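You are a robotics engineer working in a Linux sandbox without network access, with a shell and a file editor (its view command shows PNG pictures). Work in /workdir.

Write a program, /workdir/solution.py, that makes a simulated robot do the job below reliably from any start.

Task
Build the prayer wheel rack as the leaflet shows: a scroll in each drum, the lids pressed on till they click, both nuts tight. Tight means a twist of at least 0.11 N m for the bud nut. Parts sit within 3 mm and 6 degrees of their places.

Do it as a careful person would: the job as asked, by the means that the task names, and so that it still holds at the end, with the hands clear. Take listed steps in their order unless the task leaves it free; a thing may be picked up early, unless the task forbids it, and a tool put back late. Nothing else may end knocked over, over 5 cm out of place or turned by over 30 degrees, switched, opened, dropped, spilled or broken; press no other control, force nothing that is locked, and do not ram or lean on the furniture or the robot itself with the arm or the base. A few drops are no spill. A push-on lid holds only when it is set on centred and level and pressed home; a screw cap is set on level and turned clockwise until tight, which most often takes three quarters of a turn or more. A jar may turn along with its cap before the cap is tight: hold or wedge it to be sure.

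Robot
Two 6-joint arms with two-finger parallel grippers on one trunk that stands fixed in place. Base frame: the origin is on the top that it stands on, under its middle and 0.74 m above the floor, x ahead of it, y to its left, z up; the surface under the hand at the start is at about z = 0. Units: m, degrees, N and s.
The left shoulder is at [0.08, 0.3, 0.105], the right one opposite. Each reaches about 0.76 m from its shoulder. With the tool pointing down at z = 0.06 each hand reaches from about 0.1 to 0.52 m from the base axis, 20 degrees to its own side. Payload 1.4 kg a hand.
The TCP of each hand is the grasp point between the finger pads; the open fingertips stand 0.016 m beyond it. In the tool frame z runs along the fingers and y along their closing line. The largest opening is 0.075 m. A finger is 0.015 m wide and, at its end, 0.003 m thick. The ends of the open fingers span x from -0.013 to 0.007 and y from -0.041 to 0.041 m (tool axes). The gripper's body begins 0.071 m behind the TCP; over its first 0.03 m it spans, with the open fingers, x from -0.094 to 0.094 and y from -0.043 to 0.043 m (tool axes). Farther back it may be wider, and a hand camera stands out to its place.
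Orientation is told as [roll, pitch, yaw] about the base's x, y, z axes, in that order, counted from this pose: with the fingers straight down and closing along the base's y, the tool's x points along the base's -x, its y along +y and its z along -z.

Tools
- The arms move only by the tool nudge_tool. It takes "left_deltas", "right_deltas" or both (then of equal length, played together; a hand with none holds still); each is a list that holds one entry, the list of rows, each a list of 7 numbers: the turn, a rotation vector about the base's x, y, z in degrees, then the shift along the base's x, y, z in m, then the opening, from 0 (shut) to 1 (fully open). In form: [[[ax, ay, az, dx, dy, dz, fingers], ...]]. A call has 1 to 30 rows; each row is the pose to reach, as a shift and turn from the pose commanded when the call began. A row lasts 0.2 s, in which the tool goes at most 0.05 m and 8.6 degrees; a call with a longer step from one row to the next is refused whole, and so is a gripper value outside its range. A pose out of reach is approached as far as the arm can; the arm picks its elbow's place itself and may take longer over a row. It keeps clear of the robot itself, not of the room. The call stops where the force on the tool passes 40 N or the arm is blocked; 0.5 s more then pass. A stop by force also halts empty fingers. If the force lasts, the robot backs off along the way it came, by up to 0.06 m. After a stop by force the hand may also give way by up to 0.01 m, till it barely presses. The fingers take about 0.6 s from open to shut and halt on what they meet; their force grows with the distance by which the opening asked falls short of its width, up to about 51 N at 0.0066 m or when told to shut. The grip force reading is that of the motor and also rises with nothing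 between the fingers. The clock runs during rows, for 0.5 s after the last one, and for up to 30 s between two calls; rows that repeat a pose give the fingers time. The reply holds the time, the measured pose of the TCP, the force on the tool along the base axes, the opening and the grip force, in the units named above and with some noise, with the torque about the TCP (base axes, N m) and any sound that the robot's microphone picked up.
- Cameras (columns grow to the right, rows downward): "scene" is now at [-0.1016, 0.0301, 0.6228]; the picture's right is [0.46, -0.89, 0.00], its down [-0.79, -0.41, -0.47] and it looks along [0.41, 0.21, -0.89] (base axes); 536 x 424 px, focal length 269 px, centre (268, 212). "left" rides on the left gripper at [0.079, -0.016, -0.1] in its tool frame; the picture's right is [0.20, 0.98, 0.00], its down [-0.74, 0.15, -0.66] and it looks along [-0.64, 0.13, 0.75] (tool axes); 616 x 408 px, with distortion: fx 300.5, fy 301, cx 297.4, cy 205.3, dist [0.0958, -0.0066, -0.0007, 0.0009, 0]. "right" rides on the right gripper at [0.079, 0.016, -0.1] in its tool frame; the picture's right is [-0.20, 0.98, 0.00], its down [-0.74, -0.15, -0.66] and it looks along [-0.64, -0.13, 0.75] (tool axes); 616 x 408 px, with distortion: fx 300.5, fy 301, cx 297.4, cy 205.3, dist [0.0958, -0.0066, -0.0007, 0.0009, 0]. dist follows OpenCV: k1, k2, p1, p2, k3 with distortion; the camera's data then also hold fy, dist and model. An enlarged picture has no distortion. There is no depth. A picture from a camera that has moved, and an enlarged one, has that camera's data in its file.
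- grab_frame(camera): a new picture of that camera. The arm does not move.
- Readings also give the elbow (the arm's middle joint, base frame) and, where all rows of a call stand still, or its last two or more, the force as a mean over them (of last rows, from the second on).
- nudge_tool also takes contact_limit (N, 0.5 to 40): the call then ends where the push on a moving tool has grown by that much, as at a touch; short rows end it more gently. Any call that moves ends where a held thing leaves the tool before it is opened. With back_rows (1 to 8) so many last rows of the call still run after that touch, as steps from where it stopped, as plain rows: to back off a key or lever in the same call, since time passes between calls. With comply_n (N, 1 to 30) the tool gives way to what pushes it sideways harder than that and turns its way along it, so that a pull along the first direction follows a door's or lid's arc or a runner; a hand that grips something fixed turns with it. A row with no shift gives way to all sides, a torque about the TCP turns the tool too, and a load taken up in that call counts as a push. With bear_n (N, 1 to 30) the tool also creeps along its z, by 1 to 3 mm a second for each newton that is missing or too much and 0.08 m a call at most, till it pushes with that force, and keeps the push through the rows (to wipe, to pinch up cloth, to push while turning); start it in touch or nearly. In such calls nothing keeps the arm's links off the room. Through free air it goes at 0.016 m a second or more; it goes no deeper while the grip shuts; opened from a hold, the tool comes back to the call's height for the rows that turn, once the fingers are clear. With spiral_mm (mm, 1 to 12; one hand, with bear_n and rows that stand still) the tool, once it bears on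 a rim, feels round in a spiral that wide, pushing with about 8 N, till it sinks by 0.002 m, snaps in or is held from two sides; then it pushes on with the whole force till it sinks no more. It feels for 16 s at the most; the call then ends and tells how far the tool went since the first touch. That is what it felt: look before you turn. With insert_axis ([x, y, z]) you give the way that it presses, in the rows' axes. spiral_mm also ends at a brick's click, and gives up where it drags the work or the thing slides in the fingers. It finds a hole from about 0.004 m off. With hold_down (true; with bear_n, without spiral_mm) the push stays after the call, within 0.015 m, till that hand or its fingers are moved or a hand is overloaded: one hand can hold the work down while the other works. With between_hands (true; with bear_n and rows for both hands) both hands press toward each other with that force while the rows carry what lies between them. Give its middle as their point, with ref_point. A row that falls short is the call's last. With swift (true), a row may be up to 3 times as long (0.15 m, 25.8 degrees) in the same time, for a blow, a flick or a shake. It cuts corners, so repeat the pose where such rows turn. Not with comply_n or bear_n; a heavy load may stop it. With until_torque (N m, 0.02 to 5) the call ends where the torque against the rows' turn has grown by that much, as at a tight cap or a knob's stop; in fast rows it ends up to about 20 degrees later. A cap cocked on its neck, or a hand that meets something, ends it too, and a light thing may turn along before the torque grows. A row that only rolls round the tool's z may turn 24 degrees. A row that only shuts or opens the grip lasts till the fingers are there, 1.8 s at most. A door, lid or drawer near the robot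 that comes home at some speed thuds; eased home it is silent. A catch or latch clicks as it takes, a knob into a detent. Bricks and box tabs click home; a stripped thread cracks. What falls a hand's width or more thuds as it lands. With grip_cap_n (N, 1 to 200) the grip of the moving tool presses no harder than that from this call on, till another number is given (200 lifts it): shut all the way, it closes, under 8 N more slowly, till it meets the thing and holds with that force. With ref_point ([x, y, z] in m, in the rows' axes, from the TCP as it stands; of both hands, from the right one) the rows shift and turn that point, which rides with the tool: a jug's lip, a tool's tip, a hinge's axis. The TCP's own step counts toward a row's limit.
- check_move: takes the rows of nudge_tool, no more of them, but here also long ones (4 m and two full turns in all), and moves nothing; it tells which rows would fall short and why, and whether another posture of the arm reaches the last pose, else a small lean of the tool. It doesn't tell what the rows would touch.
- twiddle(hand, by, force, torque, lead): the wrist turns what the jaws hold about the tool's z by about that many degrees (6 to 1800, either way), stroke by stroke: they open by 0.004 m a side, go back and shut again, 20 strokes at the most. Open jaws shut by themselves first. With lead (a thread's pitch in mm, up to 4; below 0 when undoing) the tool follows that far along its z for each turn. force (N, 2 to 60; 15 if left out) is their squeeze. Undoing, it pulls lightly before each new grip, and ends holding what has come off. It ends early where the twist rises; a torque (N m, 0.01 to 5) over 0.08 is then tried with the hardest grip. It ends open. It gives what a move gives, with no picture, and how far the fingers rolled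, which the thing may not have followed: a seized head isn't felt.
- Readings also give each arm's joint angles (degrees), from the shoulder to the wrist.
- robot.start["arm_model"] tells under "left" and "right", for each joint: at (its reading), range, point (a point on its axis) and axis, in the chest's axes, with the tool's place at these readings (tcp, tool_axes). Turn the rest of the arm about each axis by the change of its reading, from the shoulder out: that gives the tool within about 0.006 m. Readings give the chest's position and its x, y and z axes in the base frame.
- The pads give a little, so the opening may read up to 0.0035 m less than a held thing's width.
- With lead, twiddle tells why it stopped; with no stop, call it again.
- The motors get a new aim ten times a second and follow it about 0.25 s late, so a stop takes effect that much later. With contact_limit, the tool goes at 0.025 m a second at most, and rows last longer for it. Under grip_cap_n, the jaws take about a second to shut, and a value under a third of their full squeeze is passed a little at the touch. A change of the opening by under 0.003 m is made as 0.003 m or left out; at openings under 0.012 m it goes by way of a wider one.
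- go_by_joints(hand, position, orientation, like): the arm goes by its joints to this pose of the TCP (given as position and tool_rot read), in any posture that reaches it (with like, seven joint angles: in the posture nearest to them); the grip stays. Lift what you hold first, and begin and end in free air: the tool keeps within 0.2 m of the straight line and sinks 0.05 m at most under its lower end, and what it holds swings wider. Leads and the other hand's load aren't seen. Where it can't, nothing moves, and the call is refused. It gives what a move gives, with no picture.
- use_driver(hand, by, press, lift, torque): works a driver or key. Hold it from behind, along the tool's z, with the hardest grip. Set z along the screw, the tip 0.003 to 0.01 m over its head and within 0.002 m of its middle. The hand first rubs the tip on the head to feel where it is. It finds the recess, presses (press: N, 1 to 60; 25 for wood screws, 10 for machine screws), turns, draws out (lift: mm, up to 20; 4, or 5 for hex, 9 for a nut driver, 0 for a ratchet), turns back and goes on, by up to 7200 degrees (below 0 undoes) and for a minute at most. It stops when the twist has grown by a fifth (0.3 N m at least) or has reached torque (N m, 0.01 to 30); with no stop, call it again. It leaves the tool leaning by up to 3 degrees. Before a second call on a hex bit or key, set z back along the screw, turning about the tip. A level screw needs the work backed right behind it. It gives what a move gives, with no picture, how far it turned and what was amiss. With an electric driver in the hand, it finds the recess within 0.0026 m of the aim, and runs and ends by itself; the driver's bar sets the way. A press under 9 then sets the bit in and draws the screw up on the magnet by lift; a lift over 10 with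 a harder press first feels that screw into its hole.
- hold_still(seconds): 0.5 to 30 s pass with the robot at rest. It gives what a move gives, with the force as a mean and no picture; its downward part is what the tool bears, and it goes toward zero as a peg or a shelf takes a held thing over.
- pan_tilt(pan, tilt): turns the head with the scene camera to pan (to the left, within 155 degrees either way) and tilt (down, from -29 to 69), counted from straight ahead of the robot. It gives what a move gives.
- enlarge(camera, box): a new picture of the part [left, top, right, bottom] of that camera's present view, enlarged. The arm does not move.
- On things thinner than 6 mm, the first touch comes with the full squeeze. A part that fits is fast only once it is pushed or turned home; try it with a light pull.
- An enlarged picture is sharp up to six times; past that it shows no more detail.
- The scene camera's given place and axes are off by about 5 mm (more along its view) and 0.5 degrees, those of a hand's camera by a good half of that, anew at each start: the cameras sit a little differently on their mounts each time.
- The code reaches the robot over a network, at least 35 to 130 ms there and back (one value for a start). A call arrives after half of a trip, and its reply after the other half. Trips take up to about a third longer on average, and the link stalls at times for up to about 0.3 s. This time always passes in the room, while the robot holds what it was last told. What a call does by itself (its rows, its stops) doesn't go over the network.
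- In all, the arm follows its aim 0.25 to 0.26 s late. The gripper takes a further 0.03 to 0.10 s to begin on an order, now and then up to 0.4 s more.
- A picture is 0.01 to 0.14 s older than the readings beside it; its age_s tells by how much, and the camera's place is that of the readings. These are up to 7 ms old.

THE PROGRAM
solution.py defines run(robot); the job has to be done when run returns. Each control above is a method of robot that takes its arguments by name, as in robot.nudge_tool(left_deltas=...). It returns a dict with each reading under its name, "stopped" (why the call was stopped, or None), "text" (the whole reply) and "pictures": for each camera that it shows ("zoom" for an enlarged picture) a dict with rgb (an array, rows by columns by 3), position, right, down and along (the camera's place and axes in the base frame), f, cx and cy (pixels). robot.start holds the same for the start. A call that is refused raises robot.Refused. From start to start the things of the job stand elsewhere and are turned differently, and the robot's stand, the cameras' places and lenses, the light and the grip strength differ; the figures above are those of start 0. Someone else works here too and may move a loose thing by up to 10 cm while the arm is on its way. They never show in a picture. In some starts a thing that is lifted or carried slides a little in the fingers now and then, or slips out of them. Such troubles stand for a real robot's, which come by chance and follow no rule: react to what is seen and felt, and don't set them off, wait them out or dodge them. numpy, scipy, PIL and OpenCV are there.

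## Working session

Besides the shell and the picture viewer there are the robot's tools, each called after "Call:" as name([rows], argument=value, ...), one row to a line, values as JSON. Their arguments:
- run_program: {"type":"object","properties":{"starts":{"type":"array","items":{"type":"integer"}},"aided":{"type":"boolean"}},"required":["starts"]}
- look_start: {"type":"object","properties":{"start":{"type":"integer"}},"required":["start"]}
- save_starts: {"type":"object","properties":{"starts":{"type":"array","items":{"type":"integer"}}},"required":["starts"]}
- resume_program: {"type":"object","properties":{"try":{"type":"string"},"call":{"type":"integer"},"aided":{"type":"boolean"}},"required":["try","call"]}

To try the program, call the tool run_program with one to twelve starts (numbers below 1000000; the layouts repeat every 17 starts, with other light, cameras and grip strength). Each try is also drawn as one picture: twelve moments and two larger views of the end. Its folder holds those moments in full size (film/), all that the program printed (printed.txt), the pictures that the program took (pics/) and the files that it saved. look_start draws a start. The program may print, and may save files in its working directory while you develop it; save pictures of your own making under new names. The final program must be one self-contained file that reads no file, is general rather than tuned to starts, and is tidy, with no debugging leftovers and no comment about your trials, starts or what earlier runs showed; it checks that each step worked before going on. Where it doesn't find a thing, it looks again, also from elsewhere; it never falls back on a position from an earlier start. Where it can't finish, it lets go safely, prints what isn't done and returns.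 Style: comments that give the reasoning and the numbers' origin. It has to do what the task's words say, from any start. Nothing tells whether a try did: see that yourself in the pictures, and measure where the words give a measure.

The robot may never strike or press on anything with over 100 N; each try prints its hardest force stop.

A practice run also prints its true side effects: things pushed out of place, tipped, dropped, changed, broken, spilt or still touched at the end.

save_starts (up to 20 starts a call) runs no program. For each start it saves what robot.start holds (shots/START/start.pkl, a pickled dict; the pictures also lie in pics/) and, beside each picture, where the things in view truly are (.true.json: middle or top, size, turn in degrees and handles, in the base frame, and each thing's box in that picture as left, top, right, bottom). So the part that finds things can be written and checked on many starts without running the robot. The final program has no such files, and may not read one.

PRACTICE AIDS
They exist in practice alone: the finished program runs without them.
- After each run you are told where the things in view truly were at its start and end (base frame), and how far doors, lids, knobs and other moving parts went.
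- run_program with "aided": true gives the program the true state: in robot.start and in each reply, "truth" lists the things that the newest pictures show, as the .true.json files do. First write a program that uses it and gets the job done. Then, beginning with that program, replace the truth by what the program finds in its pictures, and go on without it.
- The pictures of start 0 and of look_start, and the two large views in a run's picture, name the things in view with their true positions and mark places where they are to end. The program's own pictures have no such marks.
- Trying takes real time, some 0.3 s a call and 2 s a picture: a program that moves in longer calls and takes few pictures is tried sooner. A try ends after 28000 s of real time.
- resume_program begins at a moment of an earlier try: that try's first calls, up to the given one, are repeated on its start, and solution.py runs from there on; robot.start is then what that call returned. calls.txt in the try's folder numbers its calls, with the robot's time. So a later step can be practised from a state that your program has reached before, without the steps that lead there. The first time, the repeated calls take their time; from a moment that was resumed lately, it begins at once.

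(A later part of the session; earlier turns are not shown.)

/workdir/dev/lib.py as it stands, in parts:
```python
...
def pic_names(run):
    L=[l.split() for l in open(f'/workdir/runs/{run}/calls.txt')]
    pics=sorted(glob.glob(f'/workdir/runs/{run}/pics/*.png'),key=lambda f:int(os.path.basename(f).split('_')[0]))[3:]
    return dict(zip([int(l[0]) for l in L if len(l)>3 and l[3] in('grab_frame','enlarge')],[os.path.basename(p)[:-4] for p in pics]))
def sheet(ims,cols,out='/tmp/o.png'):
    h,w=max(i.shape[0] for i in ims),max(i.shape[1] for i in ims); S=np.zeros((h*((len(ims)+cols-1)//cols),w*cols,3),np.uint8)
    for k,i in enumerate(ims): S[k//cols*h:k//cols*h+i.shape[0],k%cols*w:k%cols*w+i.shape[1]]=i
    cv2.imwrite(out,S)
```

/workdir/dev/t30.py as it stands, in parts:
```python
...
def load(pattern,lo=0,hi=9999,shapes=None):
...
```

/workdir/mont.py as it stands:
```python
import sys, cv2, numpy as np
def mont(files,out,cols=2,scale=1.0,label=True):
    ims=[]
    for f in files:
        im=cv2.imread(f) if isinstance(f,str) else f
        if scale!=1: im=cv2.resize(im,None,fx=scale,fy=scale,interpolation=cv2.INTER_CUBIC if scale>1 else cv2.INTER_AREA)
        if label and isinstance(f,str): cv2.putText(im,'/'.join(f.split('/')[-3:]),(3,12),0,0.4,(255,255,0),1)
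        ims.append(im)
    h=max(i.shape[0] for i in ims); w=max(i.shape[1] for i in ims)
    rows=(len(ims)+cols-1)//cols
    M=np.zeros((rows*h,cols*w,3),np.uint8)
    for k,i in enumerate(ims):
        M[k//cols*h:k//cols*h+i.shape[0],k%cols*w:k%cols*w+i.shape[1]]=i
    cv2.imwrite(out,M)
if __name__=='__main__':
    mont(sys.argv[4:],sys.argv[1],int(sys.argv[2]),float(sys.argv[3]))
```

```bash
cd /workdir; cat src/h_job.py; cat dev/hooks.py
```

```text
# ---------------------------------------------------------------------------------------------
# The job
# ---------------------------------------------------------------------------------------------

PATIENCE = 24  # moves spent on one part after which the job is given up


def glance(rig, arm):
    """Take in what a hand's camera sees from where it is."""
    view = rig.picture(arm)
    for thing in [rig.stand] + rig.loose():
        if rig.in_sight(view, thing) and norm((thing.pose() - view.camera())[:3, 3]) < 0.6:
            rig.observe(view, thing)
    rig.scan(view)
    rig.note_table(view)


def explore(rig, names, glances):
    """As long as parts are missing, look with the hands' cameras where the table wasn't seen bare."""
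    def near(points, reach):
        return np.exp(-(np.min([norm((GRID - point)[..., :2], axis=-1) for point in points], 0) / reach) ** 2)

    for arm in rig.arms:
        if any(map(rig.missing, names)) and not arm.load:
            glance(rig, arm)
    # Parts stand within some 0.2 m of one another, and one that fell is most likely close by.
    # Most of what looks like clutter is clutter, but a part may stand hidden behind it.
    worth = near([thing.middle() for thing in rig.things], 0.18)
    worth += sum(8 * near([point], 0.12) for name, point in rig.lost.items() if rig.missing(name))
    worth *= (from_bases(GRID) < 0.78) * (0.15 + (rig.clutter > 0)) * (norm(GRID, axis=-1) > 0.05)
    for shape, pose in [(foot, np.eye(4)) for foot in FEET] + [(t.shapes[0], t.pose()) for t in rig.things]:
        worth[shape.distance(apply(inv(pose), GRID)) < 0.015] = 0
    for _ in range(glances):
        if not any(map(rig.missing, names)):
            break
        unseen = cv2.GaussianBlur(worth * ~rig.searched, (0, 0), 2)
        cells = np.unravel_index(np.argsort(-unseen, None)[:400], unseen.shape)
        point = GRID[cells][0]
        worth *= 1 - 0.9 * near([point], 0.06)
        log("explore", point, unseen.max(), [n for n in names if rig.missing(n)])  #DEV
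        with contextlib.suppress(Setback):
            arm, posture = vantage(rig, point + 0.01 * UP, (0.22, 0.3, 0.42, 0.56),
                                   lambda cameras: coverage(cameras, GRID[cells]) @ unseen[cells] / unseen[cells].sum())
            travel(rig, arm, posture)
            worth[cells] *= 1 - 0.6 * (coverage(arm.pose() @ arm.lens, GRID[cells]) > 0)
            glance(rig, arm)


def look_on_stand(rig, kind):
    """A part that fell over its spindle or stud, and isn't on the table, may have dropped onto it."""
    for place in rig.open_places(kind.name) if kind.name in rig.lost else ():
        part = Thing(rig.belief, kind.name, np.eye(4), on_table(1))
        part.put(rig.stand, shift(place * MM, 0, kind.rest), spread((1, 1, 0.1), (0.5, 0.5, 2)))
        if rig.missing(kind.name) and norm((part.middle() - rig.lost[kind.name])[:2]) < 0.03:
            top = apply(part.pose(), (kind.height + 0.02) * UP)
            arm, posture = vantage(rig, top, (0.22, 0.3), lambda cameras: coverage(cameras, top[None])[:, 0])
            travel(rig, arm, posture)
            view = look(rig, arm, rig.stand)
            if rig.observe(rig.closer(view, part.middle(), part.size), part):
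                part.place = place
                rig.things.append(part)
                if kind.name not in ("lid", "nut") and height_left(rig, part) < 3 * MM:
                    rig.finish(part)


def calibrate(rig, arm):
    """Learn an arm's errors by looking at the stand from three postures, at first from well clear."""
    visited = []
    for margin in (0.07, 0.05, 0.04):
        Q = outlooks(rig, arm, rig.stand.middle(), (0.26, 0.33, 0.42, 0.52), margin)
        if len(Q):
            novelty = np.min([norm(Q - q, axis=1) for q in visited], 0) if visited else -norm(Q - tucked(arm, 0), axis=1)
            visited.append(Q[np.argmax(np.minimum(novelty, 70) - 0.1 * norm(Q - arm.q, axis=1))])
            with contextlib.suppress(Setback):
                travel(rig, arm, visited[-1])
                rig.observe(rig.picture(arm), rig.stand, *ON_TABLE)
            report(rig, arm)  #DEV


def prepare(rig):
    """Draw the arms in, out of the scene camera's way, and find the things."""
    for arm in rig.arms:
        rig.observe_fingers(rig.picture(arm))
        start = arm.pose()
        arm.swing([arm.posture(lifted(arm, shift(*-0.08 * (start[:3, 3] - base_of(arm.hand))) @ start, 0.05)),
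                   tucked(arm, arm.q[0])])
    for outward in (60, 0, 30):
        if not rig.stand:
            for arm in rig.arms:
                arm.swing([tucked(arm, outward * SIDE[arm.hand])])
            rig.survey()
    if not rig.stand:
        raise Setback("the stand wasn't found")
    for arm in rig.arms:
        calibrate(rig, arm)
        if any(map(rig.missing, KINDS)):  # with the arm over here, what it hid comes into view
            view = rig.overview(60 * SIDE[arm.hand])
            rig.scan(view)
            rig.note_table(view)
        with contextlib.suppress(Setback):
            park(rig, arm)
    explore(rig, KINDS, 4)


def advance(rig, kind, setbacks):
    """Do the next thing that brings a part of this kind nearer to being fast in its place."""
    places = rig.open_places(kind.name)
    holder = next((arm for arm in rig.arms if arm.load), None)
    doubtful = [part for part in rig.loose(kind.name) if part.doubtful]
    fallen = [part for part in rig.loose(kind.name) if part.tilt]
    if holder and setbacks % 2 and holder.load.kind is kind:
        put_on(rig, holder, places)
    elif holder:  # a second try didn't help, so the part is taken anew
        set_down(rig, holder, free_spots(rig, holder.load))
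    elif rig.seated(kind.name):
        (tighten if kind.name == "nut" else reseat)(rig, rig.seated(kind.name)[0])
    elif doubtful:
        inspect(rig, doubtful[0])
    elif fallen:
        arm, *how, spots = choose_turn(rig, fallen[0])
        take(rig, arm, *how)
        set_down(rig, arm, spots)
    elif rig.loose(kind.name):
        place, arm, *how, spot = choose(rig, rig.loose(kind.name), places)
        take(rig, arm, *how)
        if spot is None:
            put_on(rig, arm, [place])
        else:
            set_down(rig, arm, [spot])
    else:
        raise Setback(f"no {kind.name} is to be found")


def back_off(rig, arm):
    """Lift a hand clear of whatever it was at. It keeps its load, unless that is on the stand."""
    if arm.aim is not None:
        arm.shunned, arm.aim = arm.shunned + [arm.aim], None
    if arm.load and arm.load.place is not None:
        with contextlib.suppress(Setback):  # if it isn't home, it stays on the list
            leave(rig, arm)
    if arm.load:
        try:
            check_grip(arm, arm.load.kind)
        except Setback:
            rig.lose(arm.load, fell=True)
            arm.load = None
    if not arm.load and arm.opening == 0:
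        arm.set_fingers(arm.width + 0.012)
    low = carried(arm.pose(), hand_balls(arm.hand, arm.width))[:, 2].min()
    low = min(low, *carried(arm.pose(), burden(arm))[:, 2]) if arm.load else low
    if low < 0.15:  # the stand with its nuts is that high
        rise(arm, 0.16 - low)
        arm.lose_track()
    park(rig, arm)


def recover(rig, kind):
    """Clear the hands out of the way and look at everything again."""
    for arm in rig.arms:
        back_off(rig, arm)
    rig.searched[:] = False
    rig.survey()
    explore(rig, [kind.name], 3)
    look_on_stand(rig, kind)
    explore(rig, [kind.name], 5)


def build(rig):
    """Put the parts on kind by kind. Whatever goes wrong, the answer is to back off and look again."""
    for kind in KINDS.values():
        while rig.open_places(kind.name):
            done, setbacks, troubled = len(rig.done), 0, False
            for _ in range(PATIENCE):
                try:
                    if troubled:
                        recover(rig, kind)
                    troubled = False
                    checkpoint(rig, kind.name)  #DEV
                    if len(rig.done) == done:
                        advance(rig, kind, setbacks)
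                except (Setback, ValueError, IndexError) as trouble:
                    log("SETBACK", trouble, "" if isinstance(trouble, Setback) else crash())  #DEV
                    print(f"{kind.name}: {trouble}")
                    setbacks, troubled = setbacks + 1, True
                if len(rig.done) > done and not troubled:
                    break
            else:
                return


def stow(rig):
    """Leave both hands empty and clear of the work."""
    for arm in rig.arms:
        for _ in range(3):
            with contextlib.suppress(Setback):
                back_off(rig, arm)
            if arm.load:
                with contextlib.suppress(Setback):
                    set_down(rig, arm, free_spots(rig, arm.load))
            elif tip_height(arm.pose()) > 0.17:
                break


def run(robot):
    rig = Rig(robot)
    try:
        prepare(rig)
    except Setback as trouble:
        log("SETBACK", trouble)  #DEV
        print(f"at the start: {trouble}")
    report(rig)  #DEV
    if rig.stand:
        build(rig)
        stow(rig)
    undone = [f"{len(rig.open_places(name))} x {name}" for name in KINDS if rig.open_places(name)]
    print("Not done: " + ", ".join(undone) if undone else "The rack is built.")
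    log("FINISHED", undone, "real %.0f cpu %.0f" % (_time.time() - DEV.t0, _time.process_time()))  #DEV
import pickle as _pk, os as _os, time as _time
np.set_printoptions(linewidth=250,precision=3,suppress=True)
class DEV: keep=True; f=None; calls=0; clock=0; truth=[]; n=0; pic=0; t0=_time.time(); quiet=False; rig=None; ft=[]; cmds=[]
def log(*a):
    if DEV.quiet: return
    if DEV.f is None: DEV.f=open('log.txt','w')
    print('%4d %6.1f'%(DEV.calls,DEV.clock),*[np.array2string(x,precision=4 if np.abs(x).max()<1 and x.shape==(3,) else 2,separator=' ',max_line_width=300) if isinstance(x,np.ndarray) and x.size else x for x in a],file=DEV.f,flush=True)
def crash():
    import traceback; return 'CRASH '+traceback.format_exc().replace('\n',' | ')[-900:]
def count_call(name,reply):
    DEV.calls+=1; DEV.clock=reply.get('clock',DEV.clock)
    if reply.get('truth'): DEV.truth=reply['truth']
    t=reply['text']
    if name=='nudge_tool' and DEV.rig:
        for a in DEV.rig.arms: DEV.ft.append((DEV.calls,a.hand,reply[a.hand+'_joint angles'],reply.get(a.hand+'_mean force'),reply[a.hand+'_ft_force'],reply[a.hand+'_torque'],a.load is not None))
    if reply.get('stopped') or name not in('nudge_tool','grab_frame','enlarge','pan_tilt','check_move') or 'sound' in t.lower() or 'hear' in t.lower() or 'microphone' in t.lower(): log('TEXT',name,' | '.join(l for l in t.split('\n') if not l.startswith(('left_','right_','chest','clock','head pan')))[:700])
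NAMES={'stand':'wheel stand','bush':'bearing bush','drum':'wheel drum','scroll':'paper scroll','lid':'drum lid','rail':'top rail','nut':'bud nut'}
def report(rig,arm=None):
    x=rig.belief.x
    if arm: s=x[arm.slot]; log("calib",arm.hand,"zero",s[:6],"sag",s[6:10],"offset",s[10:13]*1000,"play",s[13:19],"drift",s[19:]*1000); return
    for t in rig.things: log('thing',t.name,t.pose()[:3,3],round(float(heading(t.pose()[:3,0])),1),type(t.carrier).__name__)
    im=np.dstack([rig.bare*120,rig.bare*120,rig.covered*120+(rig.clutter<0)*130]).astype(np.uint8)
    for t in rig.things: cv2.circle(im,tuple(int(v) for v in (t.pose()[1::-1,3]-GRID[0,0,1::-1])/CELL),2,(0,255,0),-1)
    cv2.imwrite('map.png',cv2.resize(im[::-1,::-1],None,fx=3,fy=3,interpolation=0))
def shape_name(s): return ([k for k in SHAPES if SHAPES[k][0] is s[0]]+[None])[0]
def show_fit(view,shapes,prior,T,others,cov,after,share,count,good):
    name=shape_name(shapes) or 'fingers'; d=gap(prior,T)
    log('fit',name,view.arm.hand if view.arm else 'scene','OK' if good else 'BAD','share %.2f n %d maha %.1f'%(share,count,d@inv(cov)@d),'d',d*np.r_[[57.3]*3,[1000]*3],'sd',np.sqrt(np.diag(after))[3:]*1000,'f %d swell %.2f'%(view.f[0],fit.last['swell']))
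    if name=='fingers' and good or DEV.quiet: return
    if not hasattr(view,'im'): view.im=cv2.resize(cv2.cvtColor(view.picture['rgb'],cv2.COLOR_RGB2BGR),None,fx=1.5,fy=1.5,interpolation=cv2.INTER_CUBIC); view.no=DEV.calls; cv2.putText(view.im,str(view.no),(5,20),0,0.7,(255,255,0),2)
    P,M,C=outline(shapes,T,others); uv,n,g,ok=in_pixels(view,T,P,M)
    for p in uv[ok]: cv2.circle(view.im,tuple(int(x) for x in np.round(((p+.5)*1.5-.5)*8)),6,(0,255,0) if good else (255,0,255),-1,cv2.LINE_AA,3)
    _os.makedirs('fits',exist_ok=True); cv2.imwrite('fits/%04d.jpg'%view.no,view.im)
    if view.arm:
        DEV.n+=1; pic=dict(view.picture); pic['rgb']=cv2.imencode('.png',pic['rgb'])[1] if not good or DEV.keep else None
        if pic['rgb'] is not None: pic['done']=list(DEV.rig.done) if DEV.rig else []; _pk.dump((pic,name,prior,T,cov,[(p,shape_name(s) or view.arm.width) for p,s in others],share,good),open('fits/%04d_%s_%d.pkl'%(view.no,name,DEV.n),'wb'))

def dump_rig(rig):
    th=rig.things; ref=lambda c: None if c is None else ('arm',rig.arms.index(c)) if isinstance(c,Arm) else ('thing',th.index(c))
    skip=('rig','belief','robot','arms','things','stand','shapes','kind','carrier','load')
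    own=lambda o:{k:v for k,v in vars(o).items() if k not in skip}
    return dict(calls=DEV.calls,rig=own(rig),belief=vars(rig.belief),stand=ref(rig.stand),arms=[(own(a),ref(a.load)) for a in rig.arms],things=[(own(t),ref(t.carrier)) for t in th])
def load_rig(robot,d):
    rig=Rig.__new__(Rig); rig.clicked=False; rig.chance=np.random.default_rng(0); rig.done=[]; rig.lost={}; vars(rig).update(d['rig']); rig.robot=robot; rig.belief=Belief(); vars(rig.belief).update(d['belief'])
    rig.arms=[Arm.__new__(Arm) for _ in d['arms']]; rig.things=[Thing.__new__(Thing) for _ in d['things']]
    get=lambda r: None if r is None else (rig.arms if r[0]=='arm' else rig.things)[r[1]]
    for a,(v,l) in zip(rig.arms,d['arms']): a.aim=None; a.shunned=[]; vars(a).update(v); a.rig=rig; a.belief=rig.belief; a.load=get(l)
    for t,(v,c) in zip(rig.things,d['things']): t.tilt=0; t.rest=np.eye(4); t.doubtful=False; vars(t).update(v); t.belief=rig.belief; t.shapes=SHAPES[t.name]; t.kind=(TIPPED if t.tilt else KINDS).get(t.name); t.carrier=get(c); t.bias=t.bias if hasattr(t,'bias') else rig.belief.add(np.diag([0.035,0.035,0.015])**2*({'nut':1}.get(t.name,0.01))**2)
    rig.stand=get(d['stand']); [rig.finish(t) for t in list(rig.things) if getattr(t,'fast',0)]; rig.stand.shapes=assembly(rig.done); DEV.calls=d['calls']; DEV.rig=rig; [a.take(robot.start) for a in rig.arms if robot and 'left_position' in robot.start]; return rig
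def checkpoint(rig,tag):
    DEV.rig=rig
    if DEV.quiet: return
    _os.makedirs('ck',exist_ok=True); import gzip
    with gzip.open('ck/%d.pkl.gz'%DEV.calls,'wb',compresslevel=1) as f: _pk.dump(dump_rig(rig),f)
    log('CHECKPOINT',tag,'real %.0f'%(_time.time()-DEV.t0)); _pk.dump((DEV.ft,DEV.cmds),open('ft.pkl','wb'))
def resume(robot,path):
    import gzip
    return load_rig(robot,_pk.load(gzip.open('/workdir/runs/'+path)))
def truth_error(rig,arm,part,more=False):
    T=[t for t in DEV.truth if t['name']==NAMES[part.name]]; S=[t for t in DEV.truth if t['name']=='wheel stand']
    if not T or not S: return
    c=apply(part.pose(),part.kind.height/2*UP); t=min(T,key=lambda t:norm(t['centre']-c))
    e=(c-apply(rig.stand.pose(),0.06585*UP))-(np.array(t['centre'])-S[0]['centre'])
    cam=(arm.pose()@arm.lens)[:3,3]; v=unit(c-cam); l=unit(np.cross(UP,v)); u=np.cross(v,l)
    log('ERR',part.name,'view %.1f lat %.1f up %.1f dist %.0f | z %.1f'%(e@v/MM,e@l/MM,e@u/MM,norm(c-cam)/MM,e[2]/MM),'true',np.array(t['centre'])/MM,{k:v for k,v in t.items() if k not in('name','centre','size','box')} if more else '','stand',S[0]['centre'],S[0].get('yaw',''))
def keep_view(rig,view,part):
    if DEV.quiet: return
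    _os.makedirs('insp',exist_ok=True); pic=dict(view.picture); pic['rgb']=cv2.imencode('.png',pic['rgb'])[1]
    T=[t for t in DEV.truth if t['name']==NAMES[part.name]]
    _pk.dump((pic,rig.arms.index(view.arm),dump_rig(rig),part.name,part.middle(),T),open('insp/%04d.pkl'%DEV.calls,'wb'))
```

Call:
run_program(starts=[137,140], aided=true)

```text
start 137: the program ran to its end; ended at 1247 s after 1377 calls; force stops 0; side effects: none; picture: runs/027_start137/film.png
truly, at the start (base frame, m): wheel stand middle [0.276, 0.07, 0.066], turned -90.0 degrees; wheel drum middle [0.201, 0.335, 0.024], turned -49.0 degrees; paper scroll middle [0.401, 0.543, 0.019], turned 147.0 degrees; bearing bush middle [0.118, 0.113, 0.005], turned 10.0 degrees; wheel drum middle [0.11, 0.483, 0.024], turned 135.0 degrees; paper scroll middle [0.273, -0.276, 0.019], turned 119.0 degrees; bearing bush middle [0.126, -0.015, 0.005], turned -129.0 degrees; wheel drum middle [0.198, -0.161, 0.024], turned 4.0 degrees; paper scroll middle [0.202, -0.349, 0.019], turned 65.0 degrees; top rail middle [0.195, 0.059, 0.008], turned -89.0 degrees; drum lid middle [0.375, 0.128, 0.013], turned -180.0 degrees; drum lid middle [0.334, -0.166, 0.013], turned -34.0 degrees; drum lid middle [0.517, -0.254, 0.013], turned -170.0 degrees; bud nut middle [0.408, 0.439, 0.014], turned -23.0 degrees; bud nut middle [0.403, -0.193, 0.014], turned -98.0 degrees; lid middle [0.545, -0.53, 0.104], turned -90.0 degrees
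truly, at the end (base frame, m): wheel stand middle [0.276, 0.07, 0.066], turned -90.0 degrees; bearing bush middle [0.35, 0.047, 0.005], turned -91.0 degrees; wheel drum middle [0.201, 0.335, 0.024], turned -49.0 degrees; bearing bush middle [0.118, 0.113, 0.005], turned 10.0 degrees; wheel drum middle [0.11, 0.483, 0.024], turned 135.0 degrees; paper scroll middle [0.273, -0.276, 0.019], turned 119.0 degrees; bearing bush middle [0.126, -0.015, 0.005], turned -129.0 degrees; wheel drum middle [0.424, 0.047, 0.026], turned -101.0 degrees; paper scroll middle [0.202, -0.349, 0.019], turned 65.0 degrees; top rail middle [0.195, 0.059, 0.008], turned -89.0 degrees; drum lid middle [0.334, -0.204, 0.015], turned 26.0 degrees; drum lid middle [0.119, -0.091, 0.013], turned -34.0 degrees; drum lid middle [0.517, -0.254, 0.013], turned -170.0 degrees; bud nut middle [0.178, -0.181, 0.013], turned -112.0 degrees; bud nut middle [0.39, -0.028, 0.013], turned 140.0 degrees; lid middle [0.545, -0.53, 0.104], turned -90.0 degrees

start 140: the program ran to its end; ended at 1149 s after 1220 calls; force stops 0; side effects: none; picture: runs/027_start140/film.png
truly, at the start (base frame, m): wheel stand middle [0.362, -0.205, 0.066], turned -47.0 degrees; bearing bush middle [0.387, -0.111, 0.005], turned -160.0 degrees; wheel drum middle [0.16, -0.015, 0.024], turned -84.0 degrees; paper scroll middle [0.074, 0.072, 0.019], turned 55.0 degrees; bearing bush middle [0.206, -0.273, 0.005], turned 86.0 degrees; wheel drum middle [0.013, -0.175, 0.024], turned -52.0 degrees; paper scroll middle [0.301, -0.39, 0.019], turned -20.0 degrees; wheel drum middle [0.752, -0.379, 0.024], turned 121.0 degrees; paper scroll middle [0.48, -0.173, 0.019], turned -163.0 degrees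; top rail middle [0.31, -0.276, 0.008], turned 136.0 degrees; drum lid middle [0.077, -0.058, 0.013], turned 176.0 degrees; drum lid middle [0.658, -0.226, 0.013], turned 98.0 degrees; drum lid middle [0.571, -0.5, 0.013], turned -127.0 degrees; bud nut middle [0.243, -0.036, 0.014], turned 117.0 degrees; bud nut middle [0.656, -0.537, 0.014], turned -126.0 degrees; lid middle [0.194, 0.421, 0.065], turned -45.0 degrees
truly, at the end (base frame, m): wheel stand middle [0.362, -0.206, 0.066], turned -47.0 degrees; bearing bush middle [0.387, -0.111, 0.005], turned -160.0 degrees; wheel drum middle [0.329, 0.005, 0.024], turned 126.0 degrees; paper scroll middle [0.074, 0.072, 0.019], turned 55.0 degrees; bearing bush middle [0.145, 0.095, 0.005], turned 162.0 degrees; wheel drum middle [0.013, -0.175, 0.024], turned -52.0 degrees; paper scroll middle [0.459, 0.003, 0.019], turned 47.0 degrees; wheel drum middle [0.752, -0.379, 0.024], turned 121.0 degrees; paper scroll middle [0.48, -0.173, 0.019], turned -163.0 degrees; top rail middle [0.31, -0.276, 0.008], turned 136.0 degrees; drum lid middle [0.249, -0.007, 0.015], turned 105.0 degrees; drum lid middle [0.658, -0.226, 0.013], turned 98.0 degrees; drum lid middle [0.571, -0.5, 0.013], turned -127.0 degrees; bud nut middle [0.239, 0.179, 0.014], turned -84.0 degrees; bud nut middle [0.656, -0.537, 0.014], turned -126.0 degrees
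```

```bash
cd /workdir; for r in 027_start137 027_start140; do echo == $r; grep -E 'SPILL|SETBACK|MEND|MISSING|INSPECT|\]\] \[|TURN|set down|found.*tilt [1-9]|lost|FINISHED|PLAN' runs/$r/log.txt | cut -c1-230; done
```

```text
== 027_start137
 112   88.1 SPILL nut 84 0.01 0.04 0.08509914381938695 [ 0.3577 -0.2361  0.068 ]
 123  105.9 lost nut [ 0.3585 -0.2462  0.1276]
 169  145.1 INSPECT nut [ 0.4045 -0.1908  0.0135] was 0 [[-0.69 -0.06  0.72]
 [ 0.05  0.23  0.97]] [(1.54, 0, 0), (0.39, 90, 10), (0.36, 128, -170), (0.32, 128, -40), (0.32, 128, -90), (0.29, 90, -70)]
 186  167.7 INSPECT nut [ 0.3256 -0.2019  0.0135] was 0 [[-0.66 -0.21  0.72]
 [ 0.21 -0.34  0.92]] [(1.02, 128, -30), (1.02, 128, -40), (0.36, 0, 0), (0.33, 90, -140), (0.3, 128, -150), (0.3, 128, -160), (0.3, 90, 70)]
 186  167.7 PLAN lid [ 0.3352 -0.1653 -0.    ] right grasp 5 facing 36 lean 0 cost 0.23 [ 0.12 -0.09]
 213  190.7 set down lid [ 0.1186 -0.0902  0.0132] off [-1.52 -0.22  0.17] tilt 0 rest 0 cost 0.15
 218  193.6 TURN nut [ 0.3258 -0.2045  0.0094] 128 right cost 4.27 take 0.21 slant 132 facing 0
 245  216.7 set down nut [ 0.391  -0.1176  0.0136] off [1.02 2.39 0.38] tilt 90 rest 90 cost 5.51
 266  239.7 INSPECT nut [ 0.391  -0.1176  0.0129] was 90 [[-0.66 -0.21  0.72]
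 [-0.29  0.63  0.72]] [(1.4, 90, 40), (1.4, 90, 30), (1.4, 90, 20), (0.71, 90, -130), (0.71, 90, -150), (0.48, 90, -60), (0.48, 90, -90)]
 266  239.7 TURN nut [ 0.3932 -0.1191  0.013 ] 90 right cost 4.21 take 0.15 slant 132 facing 0
 300  270.8 set down nut [ 0.3925 -0.1188  0.0143] off [2.54 1.2  1.13] tilt 90 rest 90 cost 5.52
 324  300.9 INSPECT nut [ 0.3925 -0.1188  0.0129] was 90 [[-0.66 -0.21  0.72]
 [-0.17 -0.88  0.44]] [(1.36, 90, 40), (1.36, 90, 30), (1.36, 90, 20), (0.73, 128, 70), (0.39, 90, -130), (0.36, 90, -70), (0.35, 128, 150)]
 324  300.9 TURN nut [ 0.3935 -0.1142  0.0129] 90 right cost 4.25 take 0.20 slant 132 facing 0
 351  322.4 set down nut [ 0.392  -0.1186  0.0132] off [1.95 1.48 0.12] tilt 90 rest 90 cost 5.55
 372  345.2 INSPECT nut [ 0.392  -0.1185  0.0129] was 90 [[-0.66 -0.21  0.72]
 [-0.29  0.63  0.72]] [(1.41, 90, 40), (1.41, 90, 30), (0.66, 128, 30), (0.66, 128, 0), (0.51, 90, -70), (0.51, 90, -90), (0.45, 90, -130)]
 372  345.2 TURN nut [ 0.3947 -0.1205  0.013 ] 90 right cost 4.21 take 0.16 slant 132 facing 0
 402  374.1 set down nut [ 0.3924 -0.1192  0.0139] off [2.36 0.82 0.78] tilt 90 rest 90 cost 5.52
 426  394.7 SPILL lid 115 0.01 0.08 0.21869935766247864 [ 0.3499 -0.2222  0.1097]
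 437  412.6 lost lid [ 0.3613 -0.2419  0.172 ]
 449  424.8 found lid [ 0.3013 -0.2066  0.015 ] tilt 138 heading -54
 496  466.4 INSPECT lid [ 0.3013 -0.2066  0.015 ] was 138 [[-0.6  -0.34  0.72]
 [ 0.08  0.05  1.  ]] [(1.71, 138, -50), (1.71, 138, -60)]
 496  466.4 TURN lid [ 0.2968 -0.2039  0.015 ] 138 right cost 5.37 take 0.79 slant 138 facing 0
 523  490.3 set down lid [ 0.3012 -0.1791  0.0259] off [ 1.24  0.88 -1.14] tilt 90 rest 90 cost 5.78
 547  520.6 INSPECT lid [ 0.3012 -0.1791  0.0269] was 90 [[-0.66 -0.2   0.72]
 [ 0.09  0.06  0.99]] []
 547  520.6 lost lid [ 0.3012 -0.1791  0.0269]
 547  520.6 SETBACK the lid isn't made out from close by 
 556  528.3 found lid [ 0.3445 -0.1589  0.015 ] tilt 138 heading -154
 595  557.8 INSPECT lid [ 0.3445 -0.1589  0.015 ] was 138 [[-0.66 -0.21  0.72]
 [ 0.03  0.41  0.91]] [(1.25, 138, -150), (1.25, 138, -160), (0.64, 138, -30)]
 595  557.8 TURN lid [ 0.3457 -0.1589  0.015 ] 138 right cost 5.55 take 0.66 slant -120 facing 1
 622  584.9 set down lid [ 0.1804 -0.24    0.0255] off [ 0.46  0.05 -1.42] tilt -90 rest 90 cost 4.72
 650  619.6 INSPECT lid [ 0.1805 -0.2399  0.0269] was 90 [[-0.53  0.19  0.83]
 [-0.19 -0.36  0.91]] []
 650  619.6 lost lid [ 0.1805 -0.2399  0.0269]
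 650  619.6 SETBACK the lid isn't made out from close by 
 659  629.4 found lid [ 0.1403 -0.2212  0.015 ] tilt 138 heading -21
 698  657.9 INSPECT lid [ 0.1403 -0.2212  0.015 ] was 138 [[-0.17  0.68  0.72]
 [ 0.01  0.9   0.44]] [(1.09, 138, -20), (1.09, 138, -30)]
 698  657.9 TURN lid [ 0.1378 -0.2243  0.015 ] 138 right cost 6.78 take 2.30 slant 120 facing 0
 728  688.5 set down lid [ 0.2979 -0.18    0.0251] off [-2.13 -0.02 -1.81] tilt 90 rest 90 cost 5.59
 746  707.2 INSPECT lid [ 0.2979 -0.18    0.0269] was 90 [[-0.69  0.08  0.72]
 [ 0.15 -0.2   0.97]] [(0.37, 138, 140)]
 746  707.2 lost lid [ 0.2979 -0.18    0.0269]
 746  707.2 SETBACK the lid isn't made out from close by 
 757  719.3 found lid [ 0.3346 -0.2049  0.015 ] tilt 138 heading 143
 795  749.6 INSPECT lid [ 0.3346 -0.2049  0.015 ] was 138 [[-0.66  0.22  0.72]
 [ 0.09  0.06  0.99]] [(1.84, 138, 150), (1.84, 138, 140), (0.54, 138, -50)]
 816  771.3 SPILL drum 5 0.13 0 0.04005867424672429 [0.3843 0.1826 0.1726]
 825  785.9 lost drum [0.3947 0.1776 0.2134]
 833  791.7 found drum [0.4234 0.0459 0.0268] tilt 90 heading -10
 875  830.1 INSPECT drum [0.4234 0.0459 0.0268] was 90 [[-0.61  0.33  0.72]
 [-0.36  0.83  0.43]] [(0.41, 90, -10), (0.16, 90, 170)]
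 875  830.1 TURN drum [0.4232 0.0472 0.0268] 90 left cost inf take inf slant -180 facing 0
 875  830.1 SETBACK no arm can get at the drum that has fallen over 
 905  849.0 TURN drum [0.4232 0.0472 0.0268] 90 left cost inf take inf slant -180 facing 0
 905  849.0 SETBACK no arm can get at the drum that has fallen over 
 928  857.8 TURN drum [0.4232 0.0473 0.0268] 90 left cost inf take inf slant -180 facing 0
 928  857.8 SETBACK no arm can get at the drum that has fallen over 
 949  869.4 TURN drum [0.4232 0.0473 0.0268] 90 left cost inf take inf slant -180 facing 0
 949  869.4 SETBACK no arm can get at the drum that has fallen over 
 973  878.2 TURN drum [0.4232 0.0473 0.0268] 90 left cost inf take inf slant -180 facing 0
 973  878.2 SETBACK no arm can get at the drum that has fallen over 
 995  889.9 TURN drum [0.4232 0.0473 0.0268] 90 left cost inf take inf slant -180 facing 0
 995  889.9 SETBACK no arm can get at the drum that has fallen over 
1019  898.9 TURN drum [0.4232 0.0473 0.0268] 90 left cost inf take inf slant -180 facing 0
1019  898.9 SETBACK no arm can get at the drum that has fallen over 
1044  911.4 TURN drum [0.4232 0.0473 0.0268] 90 left cost inf take inf slant -180 facing 0
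1044  911.4 SETBACK no arm can get at the drum that has fallen over 
1067  920.0 TURN drum [0.4232 0.0473 0.0268] 90 left cost inf take inf slant -180 facing 0
1067  920.0 SETBACK no arm can get at the drum that has fallen over 
1085  935.8 SPILL nut 5 0.13 0 0.5131866761626306 [ 0.2681 -0.1522  0.1476]
1094  948.4 lost nut [ 0.2735 -0.1472  0.1994]
1102  954.0 found nut [ 0.399  -0.0761  0.013 ] tilt 90 heading 80
1145  995.8 INSPECT nut [ 0.3925 -0.1181  0.0129] was 90 [[-0.67 -0.2   0.71]
 [-0.17 -0.88  0.44]] [(1.36, 90, 60), (1.36, 90, 40), (1.36, 90, 30), (1.36, 90, 10), (0.85, 128, 70), (0.85, 128, 50), (0.64, 0, 0)]
1166 1025.9 INSPECT nut [ 0.399  -0.0761  0.013 ] was 90 [[-0.69 -0.07  0.72]
 [-0.17 -0.88  0.44]] [(0.61, 90, 80), (0.36, 90, -100), (0.33, 90, -140), (0.28, 128, 130), (0.28, 90, -60), (0.27, 128, 80), (0.21, 128, -140)]
1166 1025.9 TURN nut [ 0.3925 -0.112   0.0129] 90 right cost 6.88 take 2.49 slant 126 facing 0
1197 1051.6 set down nut [ 0.2728 -0.1483  0.0126] off [ 2.86  1.72 -0.45] tilt 90 rest 90 cost 5.80
1221 1080.4 INSPECT nut [ 0.2729 -0.1483  0.0129] was 90 [[-0.41 -0.55  0.72]
 [ 0.05  0.25  0.97]] [(1.37, 90, 70), (0.76, 128, 100), (0.76, 128, 70), (0.73, 128, 70), (0.39, 128, 20), (0.35, 90, -110), (0.33, 90, -140)]
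1221 1080.4 TURN nut [ 0.3991 -0.0767  0.013 ] 90 right cost 7.96 take 3.57 slant 132 facing 0
1248 1106.5 set down nut [ 0.3908 -0.0263  0.015 ] off [0.82 3.7  1.81] tilt 90 rest 90 cost 6.07
1269 1130.1 INSPECT nut [ 0.3908 -0.0263  0.0129] was 90 [[-0.7  -0.06  0.72]
 [-0.16  0.79  0.59]] [(0.96, 90, 60), (0.96, 90, 30), (0.95, 90, -50), (0.74, 90, 110), (0.74, 90, 100), (0.67, 90, -80), (0.61, 128, 20)]
1269 1130.1 TURN nut [ 0.2689 -0.1517  0.0129] 90 right cost 4.44 take 0.27 slant 108 facing 0
1299 1161.2 set down nut [ 0.1797 -0.1803  0.0135] off [-0.3499 -0.3976  0.4888] tilt 90 rest 90 cost 5.37
1323 1190.2 INSPECT nut [ 0.1797 -0.1804  0.0129] was 90 [[-0.56 -0.04  0.83]
 [ 0.02  0.1   0.99]] [(1.35, 90, -30), (1.35, 90, -40), (0.2, 128, 100)]
1323 1190.2 TURN nut [ 0.3903 -0.0271  0.0129] 90 right cost 4.68 take 0.42 slant 132 facing 0
1350 1214.9 set down nut [ 0.3915 -0.029   0.0141] off [1.48 1.   0.95] tilt 90 rest 90 cost 5.78
1371 1238.3 INSPECT nut [ 0.3915 -0.029   0.0129] was 90 [[-0.69 -0.06  0.72]
 [-0.16  0.79  0.59]] [(1.17, 90, 50), (1.17, 90, 40), (1.17, 90, 20), (0.64, 90, 120), (0.64, 90, 100), (0.63, 90, -70), (0.63, 90, -80)]
1377 1247.5 FINISHED
== 027_start140
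 126   93.9 SPILL nut 10 0.12 0 0.0059658806099947975 [0.2677 0.0035 0.1414]
 135  104.1 lost nut [ 0.2714 -0.0029  0.1891]
 141  110.5 found nut [ 0.3222 -0.042   0.0094] tilt 128 heading -99
 197  151.7 INSPECT nut [ 0.3221 -0.042   0.0094] was 128 [[-0.69 -0.06  0.72]
 [-0.37  0.82  0.43]] [(1.37, 128, -90), (1.37, 128, -100), (1.37, 128, -110), (0.88, 90, -100), (0.88, 90, -130), (0.59, 0, 0), (0.53, 90, 140)]
 197  151.7 TURN nut [ 0.3211 -0.0372  0.0094] 128 left cost 5.01 take 0.36 slant 144 facing 0
 224  174.0 set down nut [ 0.3616 -0.0028  0.0127] off [ 1.61 -2.71  0.32] tilt 102 rest 90 cost 6.08
 257  217.8 INSPECT nut [ 0.3616 -0.0027  0.0129] was 90 [[-0.52 -0.47  0.72]
 [-0.78  0.43  0.46]] [(1.23, 90, -50), (0.59, 90, 130), (0.43, 90, 180), (0.35, 90, 0), (0.34, 128, 20), (0.34, 128, 0), (0.34, 128, -60)]
 257  217.8 TURN nut [0.3661 0.0029 0.0129] 90 right cost 2.39 take 1.31 slant 60 facing 0
 284  242.8 set down nut [0.2411 0.1842 0.0208] off [1.15 4.47 4.64] tilt 18 rest 0 cost 1.12
 312  280.1 INSPECT nut [0.2411 0.1845 0.0135] was 0 [[-0.67 -0.24  0.7 ]
 [ 0.38 -0.81  0.44]] [(1.64, 0, 0), (0.74, 128, 170), (0.74, 128, -170), (0.74, 128, -180), (0.71, 128, 50), (0.71, 128, 20), (0.42, 128, -60)]
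 312  280.1 MENDED nut
 337  304.8 SPILL drum 85 0.01 0 0.2334522623069108 [0.3179 0.0135 0.0391]
 346  319.8 lost drum [ 0.3375 -0.0048  0.1001]
 356  329.2 found drum [0.3296 0.0149 0.0268] tilt 90 heading 132
 397  340.5 TURN drum [0.3296 0.0149 0.0268] 90 right cost 1.73 take 1.36 slant 48 facing 0
 426  374.7 set down drum [0.2405 0.0004 0.0251] off [ 0.48  0.45 -1.42] tilt 6 rest 0 cost 0.36
 494  423.3 INSPECT drum [0.2405 0.0005 0.024 ] was 0 [[-0.43  0.56  0.71]
 [-0.85 -0.29  0.45]] [(0.75, 180, 0), (0.34, 0, 0)]
 494  423.3 TURN drum [ 0.2387 -0.0039  0.0244] 180 left cost 5.31 take 1.01 slant 138 facing 12
 530  461.8 set down drum [ 0.3303 -0.0009  0.0259] off [ 0.31 -0.88 -1.14] tilt 90 rest 90 cost 5.75
 556  494.7 INSPECT drum [ 0.3303 -0.0009  0.0269] was 90 [[-0.6  -0.34  0.72]
 [-0.52  0.74  0.43]] [(0.77, 90, -40), (0.77, 90, -50), (0.67, 90, 130)]
 556  494.7 TURN drum [0.3356 0.0035 0.0269] 90 right cost 1.92 take 1.10 slant 54 facing 0
 588  530.5 set down drum [0.3296 0.0037 0.0285] off [-0.26  3.8  -0.24] tilt 12 rest 0 cost 0.80
 617  571.6 INSPECT drum [0.3297 0.0038 0.024 ] was 0 [[-0.53  0.46  0.71]
 [ 0.23  0.13  0.96]] [(1.79, 0, 0), (1.37, 180, 0)]
 617  571.6 MENDED drum
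 640  595.3 SPILL lid 20 0.13 0 0.0074168117071993014 [ 0.411  -0.0367  0.1664]
 649  607.5 lost lid [ 0.4203 -0.0307  0.2009]
 656  613.9 found lid [ 0.4247 -0.0506  0.015 ] tilt 138 heading 64
 708  647.7 INSPECT lid [ 0.4246 -0.0506  0.015 ] was 138 [[-0.69 -0.07  0.72]
 [ 0.07  0.07  1.  ]] [(1.7, 138, 60), (1.7, 138, 50), (0.17, 138, 100)]
 708  647.7 TURN lid [ 0.4221 -0.0508  0.015 ] 138 right cost 5.93 take 0.34 slant 156 facing 0
 739  676.6 set down lid [0.2113 0.0924 0.0245] off [ 1.28  2.35 -0.02] tilt 108 rest 90 cost 6.71
 768  719.9 INSPECT lid [0.2113 0.0923 0.0269] was 90 [[-0.42  0.56  0.71]
 [ 0.6   0.38  0.7 ]] [(1.97, 180, 0), (0.39, 90, -40), (0.21, 90, 130)]
 768  719.9 TURN lid [0.2275 0.1073 0.013 ] 180 left cost 5.27 take 0.59 slant 144 facing 10
 795  744.3 set down lid [ 0.1211 -0.122   0.0267] off [ 0.99 -1.98  0.19] tilt 96 rest 90 cost 5.93
 828  789.0 INSPECT lid [ 0.121  -0.122   0.0269] was 90 [[-0.42 -0.36  0.83]
 [ 0.5  -0.47  0.72]] [(1.87, 138, -90)]
 828  789.0 TURN lid [ 0.1259 -0.1317  0.015 ] 138 left cost 5.07 take 0.10 slant 150 facing 0
 862  825.0 set down lid [ 0.1193 -0.1214  0.0243] off [-0.73 -1.35 -1.27] tilt 102 rest 90 cost 6.21
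 895  870.4 INSPECT lid [ 0.1193 -0.1214  0.0269] was 90 [[-0.42 -0.36  0.83]
 [ 0.5  -0.46  0.73]] [(0.5, 138, 60)]
 895  870.4 TURN lid [ 0.1054 -0.1632  0.015 ] 138 left cost 4.33 take 0.29 slant -102 facing 1
 937  906.2 SETBACK the left hand doesn't come to rest at the lid 
 982  927.6 TURN lid [ 0.1063 -0.161   0.0149] 138 right cost 4.58 take 0.33 slant 114 facing 0
1011  956.9 set down lid [ 0.2082 -0.002   0.0263] off [-1.79 -2.09 -0.57] tilt 90 rest 90 cost 5.39
1035  990.8 INSPECT lid [ 0.2082 -0.0021  0.0269] was 90 [[-0.15 -0.68  0.72]
 [-0.69 -0.07  0.72]] [(0.66, 138, 170)]
1053 1007.4 SPILL scroll 10 0.13 0 0.0686614417072922 [ 0.411  -0.0364  0.1704]
1062 1021.4 lost scroll [ 0.42   -0.0328  0.2049]
1117 1055.0 INSPECT scroll [ 0.4605 -0.0022  0.0185] was 0 [[-0.6  -0.34  0.72]
 [-0.17 -0.79  0.59]] [(2.28, 0, 0), (0.38, 90, 40), (0.38, 90, 20), (0.28, 90, 80)]
1117 1055.0 MENDED scroll
1135 1069.9 SPILL bush 84 0.003 0.04 0.8806310687016163 [0.1485 0.1051 0.0595]
1144 1083.8 lost bush [0.1487 0.122  0.104 ]
1214 1141.3 INSPECT bush [0.1475 0.0927 0.0045] was 0 [[ 0.41  0.57  0.71]
 [-0.44  0.35  0.83]] [(1.94, 0, 0), (0.8, 90, 60), (0.8, 90, 50)]
1214 1141.3 MENDED bush
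1220 1148.9 FINISHED
```

```bash
cd /workdir; cat dev/lib.py | head -60; ls runs/027_start137/insp | tr '\n' ' '; ls runs/027_start137/ck | tr '\n' ' '
```

```text
import glob,os,sys,pickle,json,time
sys.path[:0]=['/workdir','/workdir/dev']
for _f in sorted(glob.glob('/workdir/src/*.py')): exec(compile(open(_f).read(),_f,'exec'))
exec(open('/workdir/dev/hooks.py').read())
from mont import mont
from scipy.spatial import cKDTree
np.set_printoptions(linewidth=220,precision=3,suppress=True)
def adjoint(T):
    R,t=T[:3,:3],T[:3,3]; A=np.zeros((6,6)); A[:3,:3]=A[3:,3:]=R; A[3:,:3]=np.cross(t,R.T).T; return A
def camcov(T,rot,mm):
    A=adjoint(inv(T)); return A@spread(rot,mm)@A.T
def draw(view,shapes,T,others=(),k=2,im=None,col=(0,255,0),gamma=1):
    if im is None: im=cv2.resize((255*(cv2.cvtColor(view.picture['rgb'],cv2.COLOR_RGB2BGR)/255.)**gamma).astype(np.uint8),None,fx=k,fy=k,interpolation=cv2.INTER_CUBIC)
    P,M,C=outline(shapes,T,others); uv,n,g,ok=in_pixels(view,T,P,M)
    for p in uv[ok]: cv2.circle(im,tuple(int(x) for x in np.round(((p+.5)*k-.5)*8)),7,col,-1,cv2.LINE_AA,3)
    return im
def refine(make,dims,free,obs,iters=6,minshare=0.35,prior=0.05):
    """obs: list of [view,T,cov,T0,others]"""
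    dims=dict(dims)
    for it in range(iters):
        A=np.eye(len(free))*prior; b=np.zeros(len(free)); shares=[]; rs=[]; sw=[]
        for o in obs:
            v,T,cov,T0,others=o[:5]; S=make(**dims)
            T,c,sh,n=fit(v,S,T,T0,cov,others); F=fit.last; o[1]=T; shares.append(sh)
            if sh<minshare: continue
            P0,M0,_=outline(S,T,others); D=[]; g=norm(F['J'][:,3:6],axis=1); sw.append(F['swell'])
            for k in free:
                d=dict(dims); d[k]+=0.01; P1,M1,_=outline(make(**d),T,others)
                j=cKDTree(np.c_[P1,M1*0.003]).query(np.c_[F['P'],F['M']*0.003])[1]
                D.append(np.clip(((P1[j]-F['P'])*F['M']).sum(1)/0.01,-0.002,0.002)*g)
            D=np.array(D).T; w=F['w']/(2*F['sigma'])**2; J=F['J']; W=np.pad(inv(cov),(0,1))+np.diag([0]*6+[0.3**-2]); H=J.T@(J*w[:,None])+W; B=J.T@(D*w[:,None])
            A+=D.T@(D*w[:,None])-B.T@np.linalg.solve(H,B); b+=D.T@(w*F['res'])-B.T@np.linalg.solve(H,J.T@(w*F['res'])-W@np.r_[gap(T0,T),F['swell']]); rs.append(np.sqrt((w*F['res']**2).sum()/w.sum()))
        x=np.linalg.solve(A,b)
        for k,dx in zip(free,x): dims[k]+=float(np.clip(dx,-1.5,1.5))
        if it in(0,iters-1): print(it,'share %.2f/%.2f rms %.3f swell %.2f+-%.2f'%(np.median(shares),min(shares),np.median(rs),np.mean(sw),np.std(sw)),{k:round(dims[k],2) for k in free})
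    print('sd',np.round(np.sqrt(np.diag(inv(A))),2))
    return dims
def read_pose(r,h):
    T=shift(*r[h+'_position']); T[:3,:3]=Rotation.from_euler('xyz',r[h+'_tool_rot'],degrees=True).as_matrix(); return T@DOWN
def load_fit(f):
    pic,name,prior,T,cov,oth,share,good=pickle.load(open(f,'rb')); pic['rgb']=cv2.imdecode(pic['rgb'],1); vw=View(pic)
    S=lambda s: assembly(pic.get('done',[])) if s=='stand' else SHAPES[s] if isinstance(s,str) else finger_shapes(s)
    return vw,S(name) if name!='fingers' else None,prior,T,cov,[(p,S(s)) for p,s in oth]
def marks(vw,T,k=2,crop=None):
    im=cv2.resize(vw.picture['rgb'][:,:,::-1],None,fx=k,fy=k,interpolation=cv2.INTER_CUBIC); Fl=fit.last
    for p,w in zip(vw.project(apply(T,Fl['P'])),Fl['w']): cv2.circle(im,tuple(int(x) for x in np.round(((p+.5)*k-.5)*8)),10,(0,255,0) if w>.5 else (255,0,255),-1,cv2.LINE_AA,3)
    return im if crop is None else im[int(crop[1]*k):int(crop[3]*k),int(crop[0]*k):int(crop[2]*k)]
def load_pic(run,name):
    j=json.load(open(f'/workdir/runs/{run}/pics/{name}.json')); j['rgb']=cv2.imread(f'/workdir/runs/{run}/pics/{name}.png')[:,:,::-1].copy(); return j
def load_ck(run,n):
    import gzip; return load_rig(None,pickle.load(gzip.open(f'/workdir/runs/{run}/ck/{n}.pkl.gz')))
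def pic_names(run):
    L=[l.split() for l in open(f'/workdir/runs/{run}/calls.txt')]
    pics=sorted(glob.glob(f'/workdir/runs/{run}/pics/*.png'),key=lambda f:int(os.path.basename(f).split('_')[0]))[3:]
    return dict(zip([int(l[0]) for l in L if len(l)>3 and l[3] in('grab_frame','enlarge')],[os.path.basename(p)[:-4] for p in pics]))
def sheet(ims,cols,out='/tmp/o.png'):
    h,w=max(i.shape[0] for i in ims),max(i.shape[1] for i in ims); S=np.zeros((h*((len(ims)+cols-1)//cols),w*cols,3),np.uint8)
    for k,i in enumerate(ims): S[k//cols*h:k//cols*h+i.shape[0],k%cols*w:k%cols*w+i.shape[1]]=i
    cv2.imwrite(out,S)
0157.pkl 0162.pkl 0169.pkl 0174.pkl 0179.pkl 0186.pkl 0253.pkl 0258.pkl 0266.pkl 0308.pkl 0316.pkl 0324.pkl 0359.pkl 0364.pkl 0372.pkl 0476.pkl 0486.pkl 0496.pkl 0531.pkl 0539.pkl 0547.pkl 0583.pkl 0588.pkl 0595.pkl 0630.pkl 0640.pkl 0650.pkl 0688.pkl 0693.pkl 0698.pkl 0736.pkl 0741.pkl 0746.pkl 0783.pkl 0788.pkl 0795.pkl 0859.pkl 0867.pkl 0875.pkl 1129.pkl 1137.pkl 1145.pkl 1150.pkl 1158.pkl 1166.pkl 1205.pkl 1213.pkl 1221.pkl 1256.pkl 1261.pkl 1269.pkl 1307.pkl 1315.pkl 1323.pkl 1358.pkl 1363.pkl 1371.pkl 1019.pkl.gz 1044.pkl.gz 1067.pkl.gz 1094.pkl.gz 1124.pkl.gz 1145.pkl.gz 1166.pkl.gz 1200.pkl.gz 1221.pkl.gz 123.pkl.gz 1251.pkl.gz 1269.pkl.gz 1302.pkl.gz 1323.pkl.gz 1353.pkl.gz 152.pkl.gz 169.pkl.gz 186.pkl.gz 218.pkl.gz 248.pkl.gz 266.pkl.gz 303.pkl.gz 324.pkl.gz 354.pkl.gz 372.pkl.gz 405.pkl.gz 437.pkl.gz 471.pkl.gz 496.pkl.gz 526.pkl.gz 578.pkl.gz 595.pkl.gz 625.pkl.gz 680.pkl.gz 698.pkl.gz 731.pkl.gz 778.pkl.gz 795.pkl.gz 825.pkl.gz 854.pkl.gz 875.pkl.gz 905.pkl.gz 928.pkl.gz 94.pkl.gz 949.pkl.gz 973.pkl.gz 995.pkl.gz 
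```

```bash
cd /workdir; export OMP_NUM_THREADS=1; cat > dev/t70.py <<'E'
from lib import *
ims=[]
for n in (859,867,875,531):
    pic=pickle.load(open(f'/workdir/runs/027_start137/insp/{n:04d}.pkl','rb'))[0]
    ims.append(cv2.imdecode(pic['rgb'],1)[:,:,::-1])
N=pic_names('027_start137')
k=[c for c in N if 826<c<835]; print([(c,N[c]) for c in k])
for c in k[:2]: ims.append(cv2.imread(f'/workdir/runs/027_start137/pics/{N[c]}.png'))
sheet(ims,3)
E
cd dev; python t70.py
```

```text
[(830, '875_scene'), (831, '876_zoom'), (832, '877_zoom'), (833, '878_zoom')]
```

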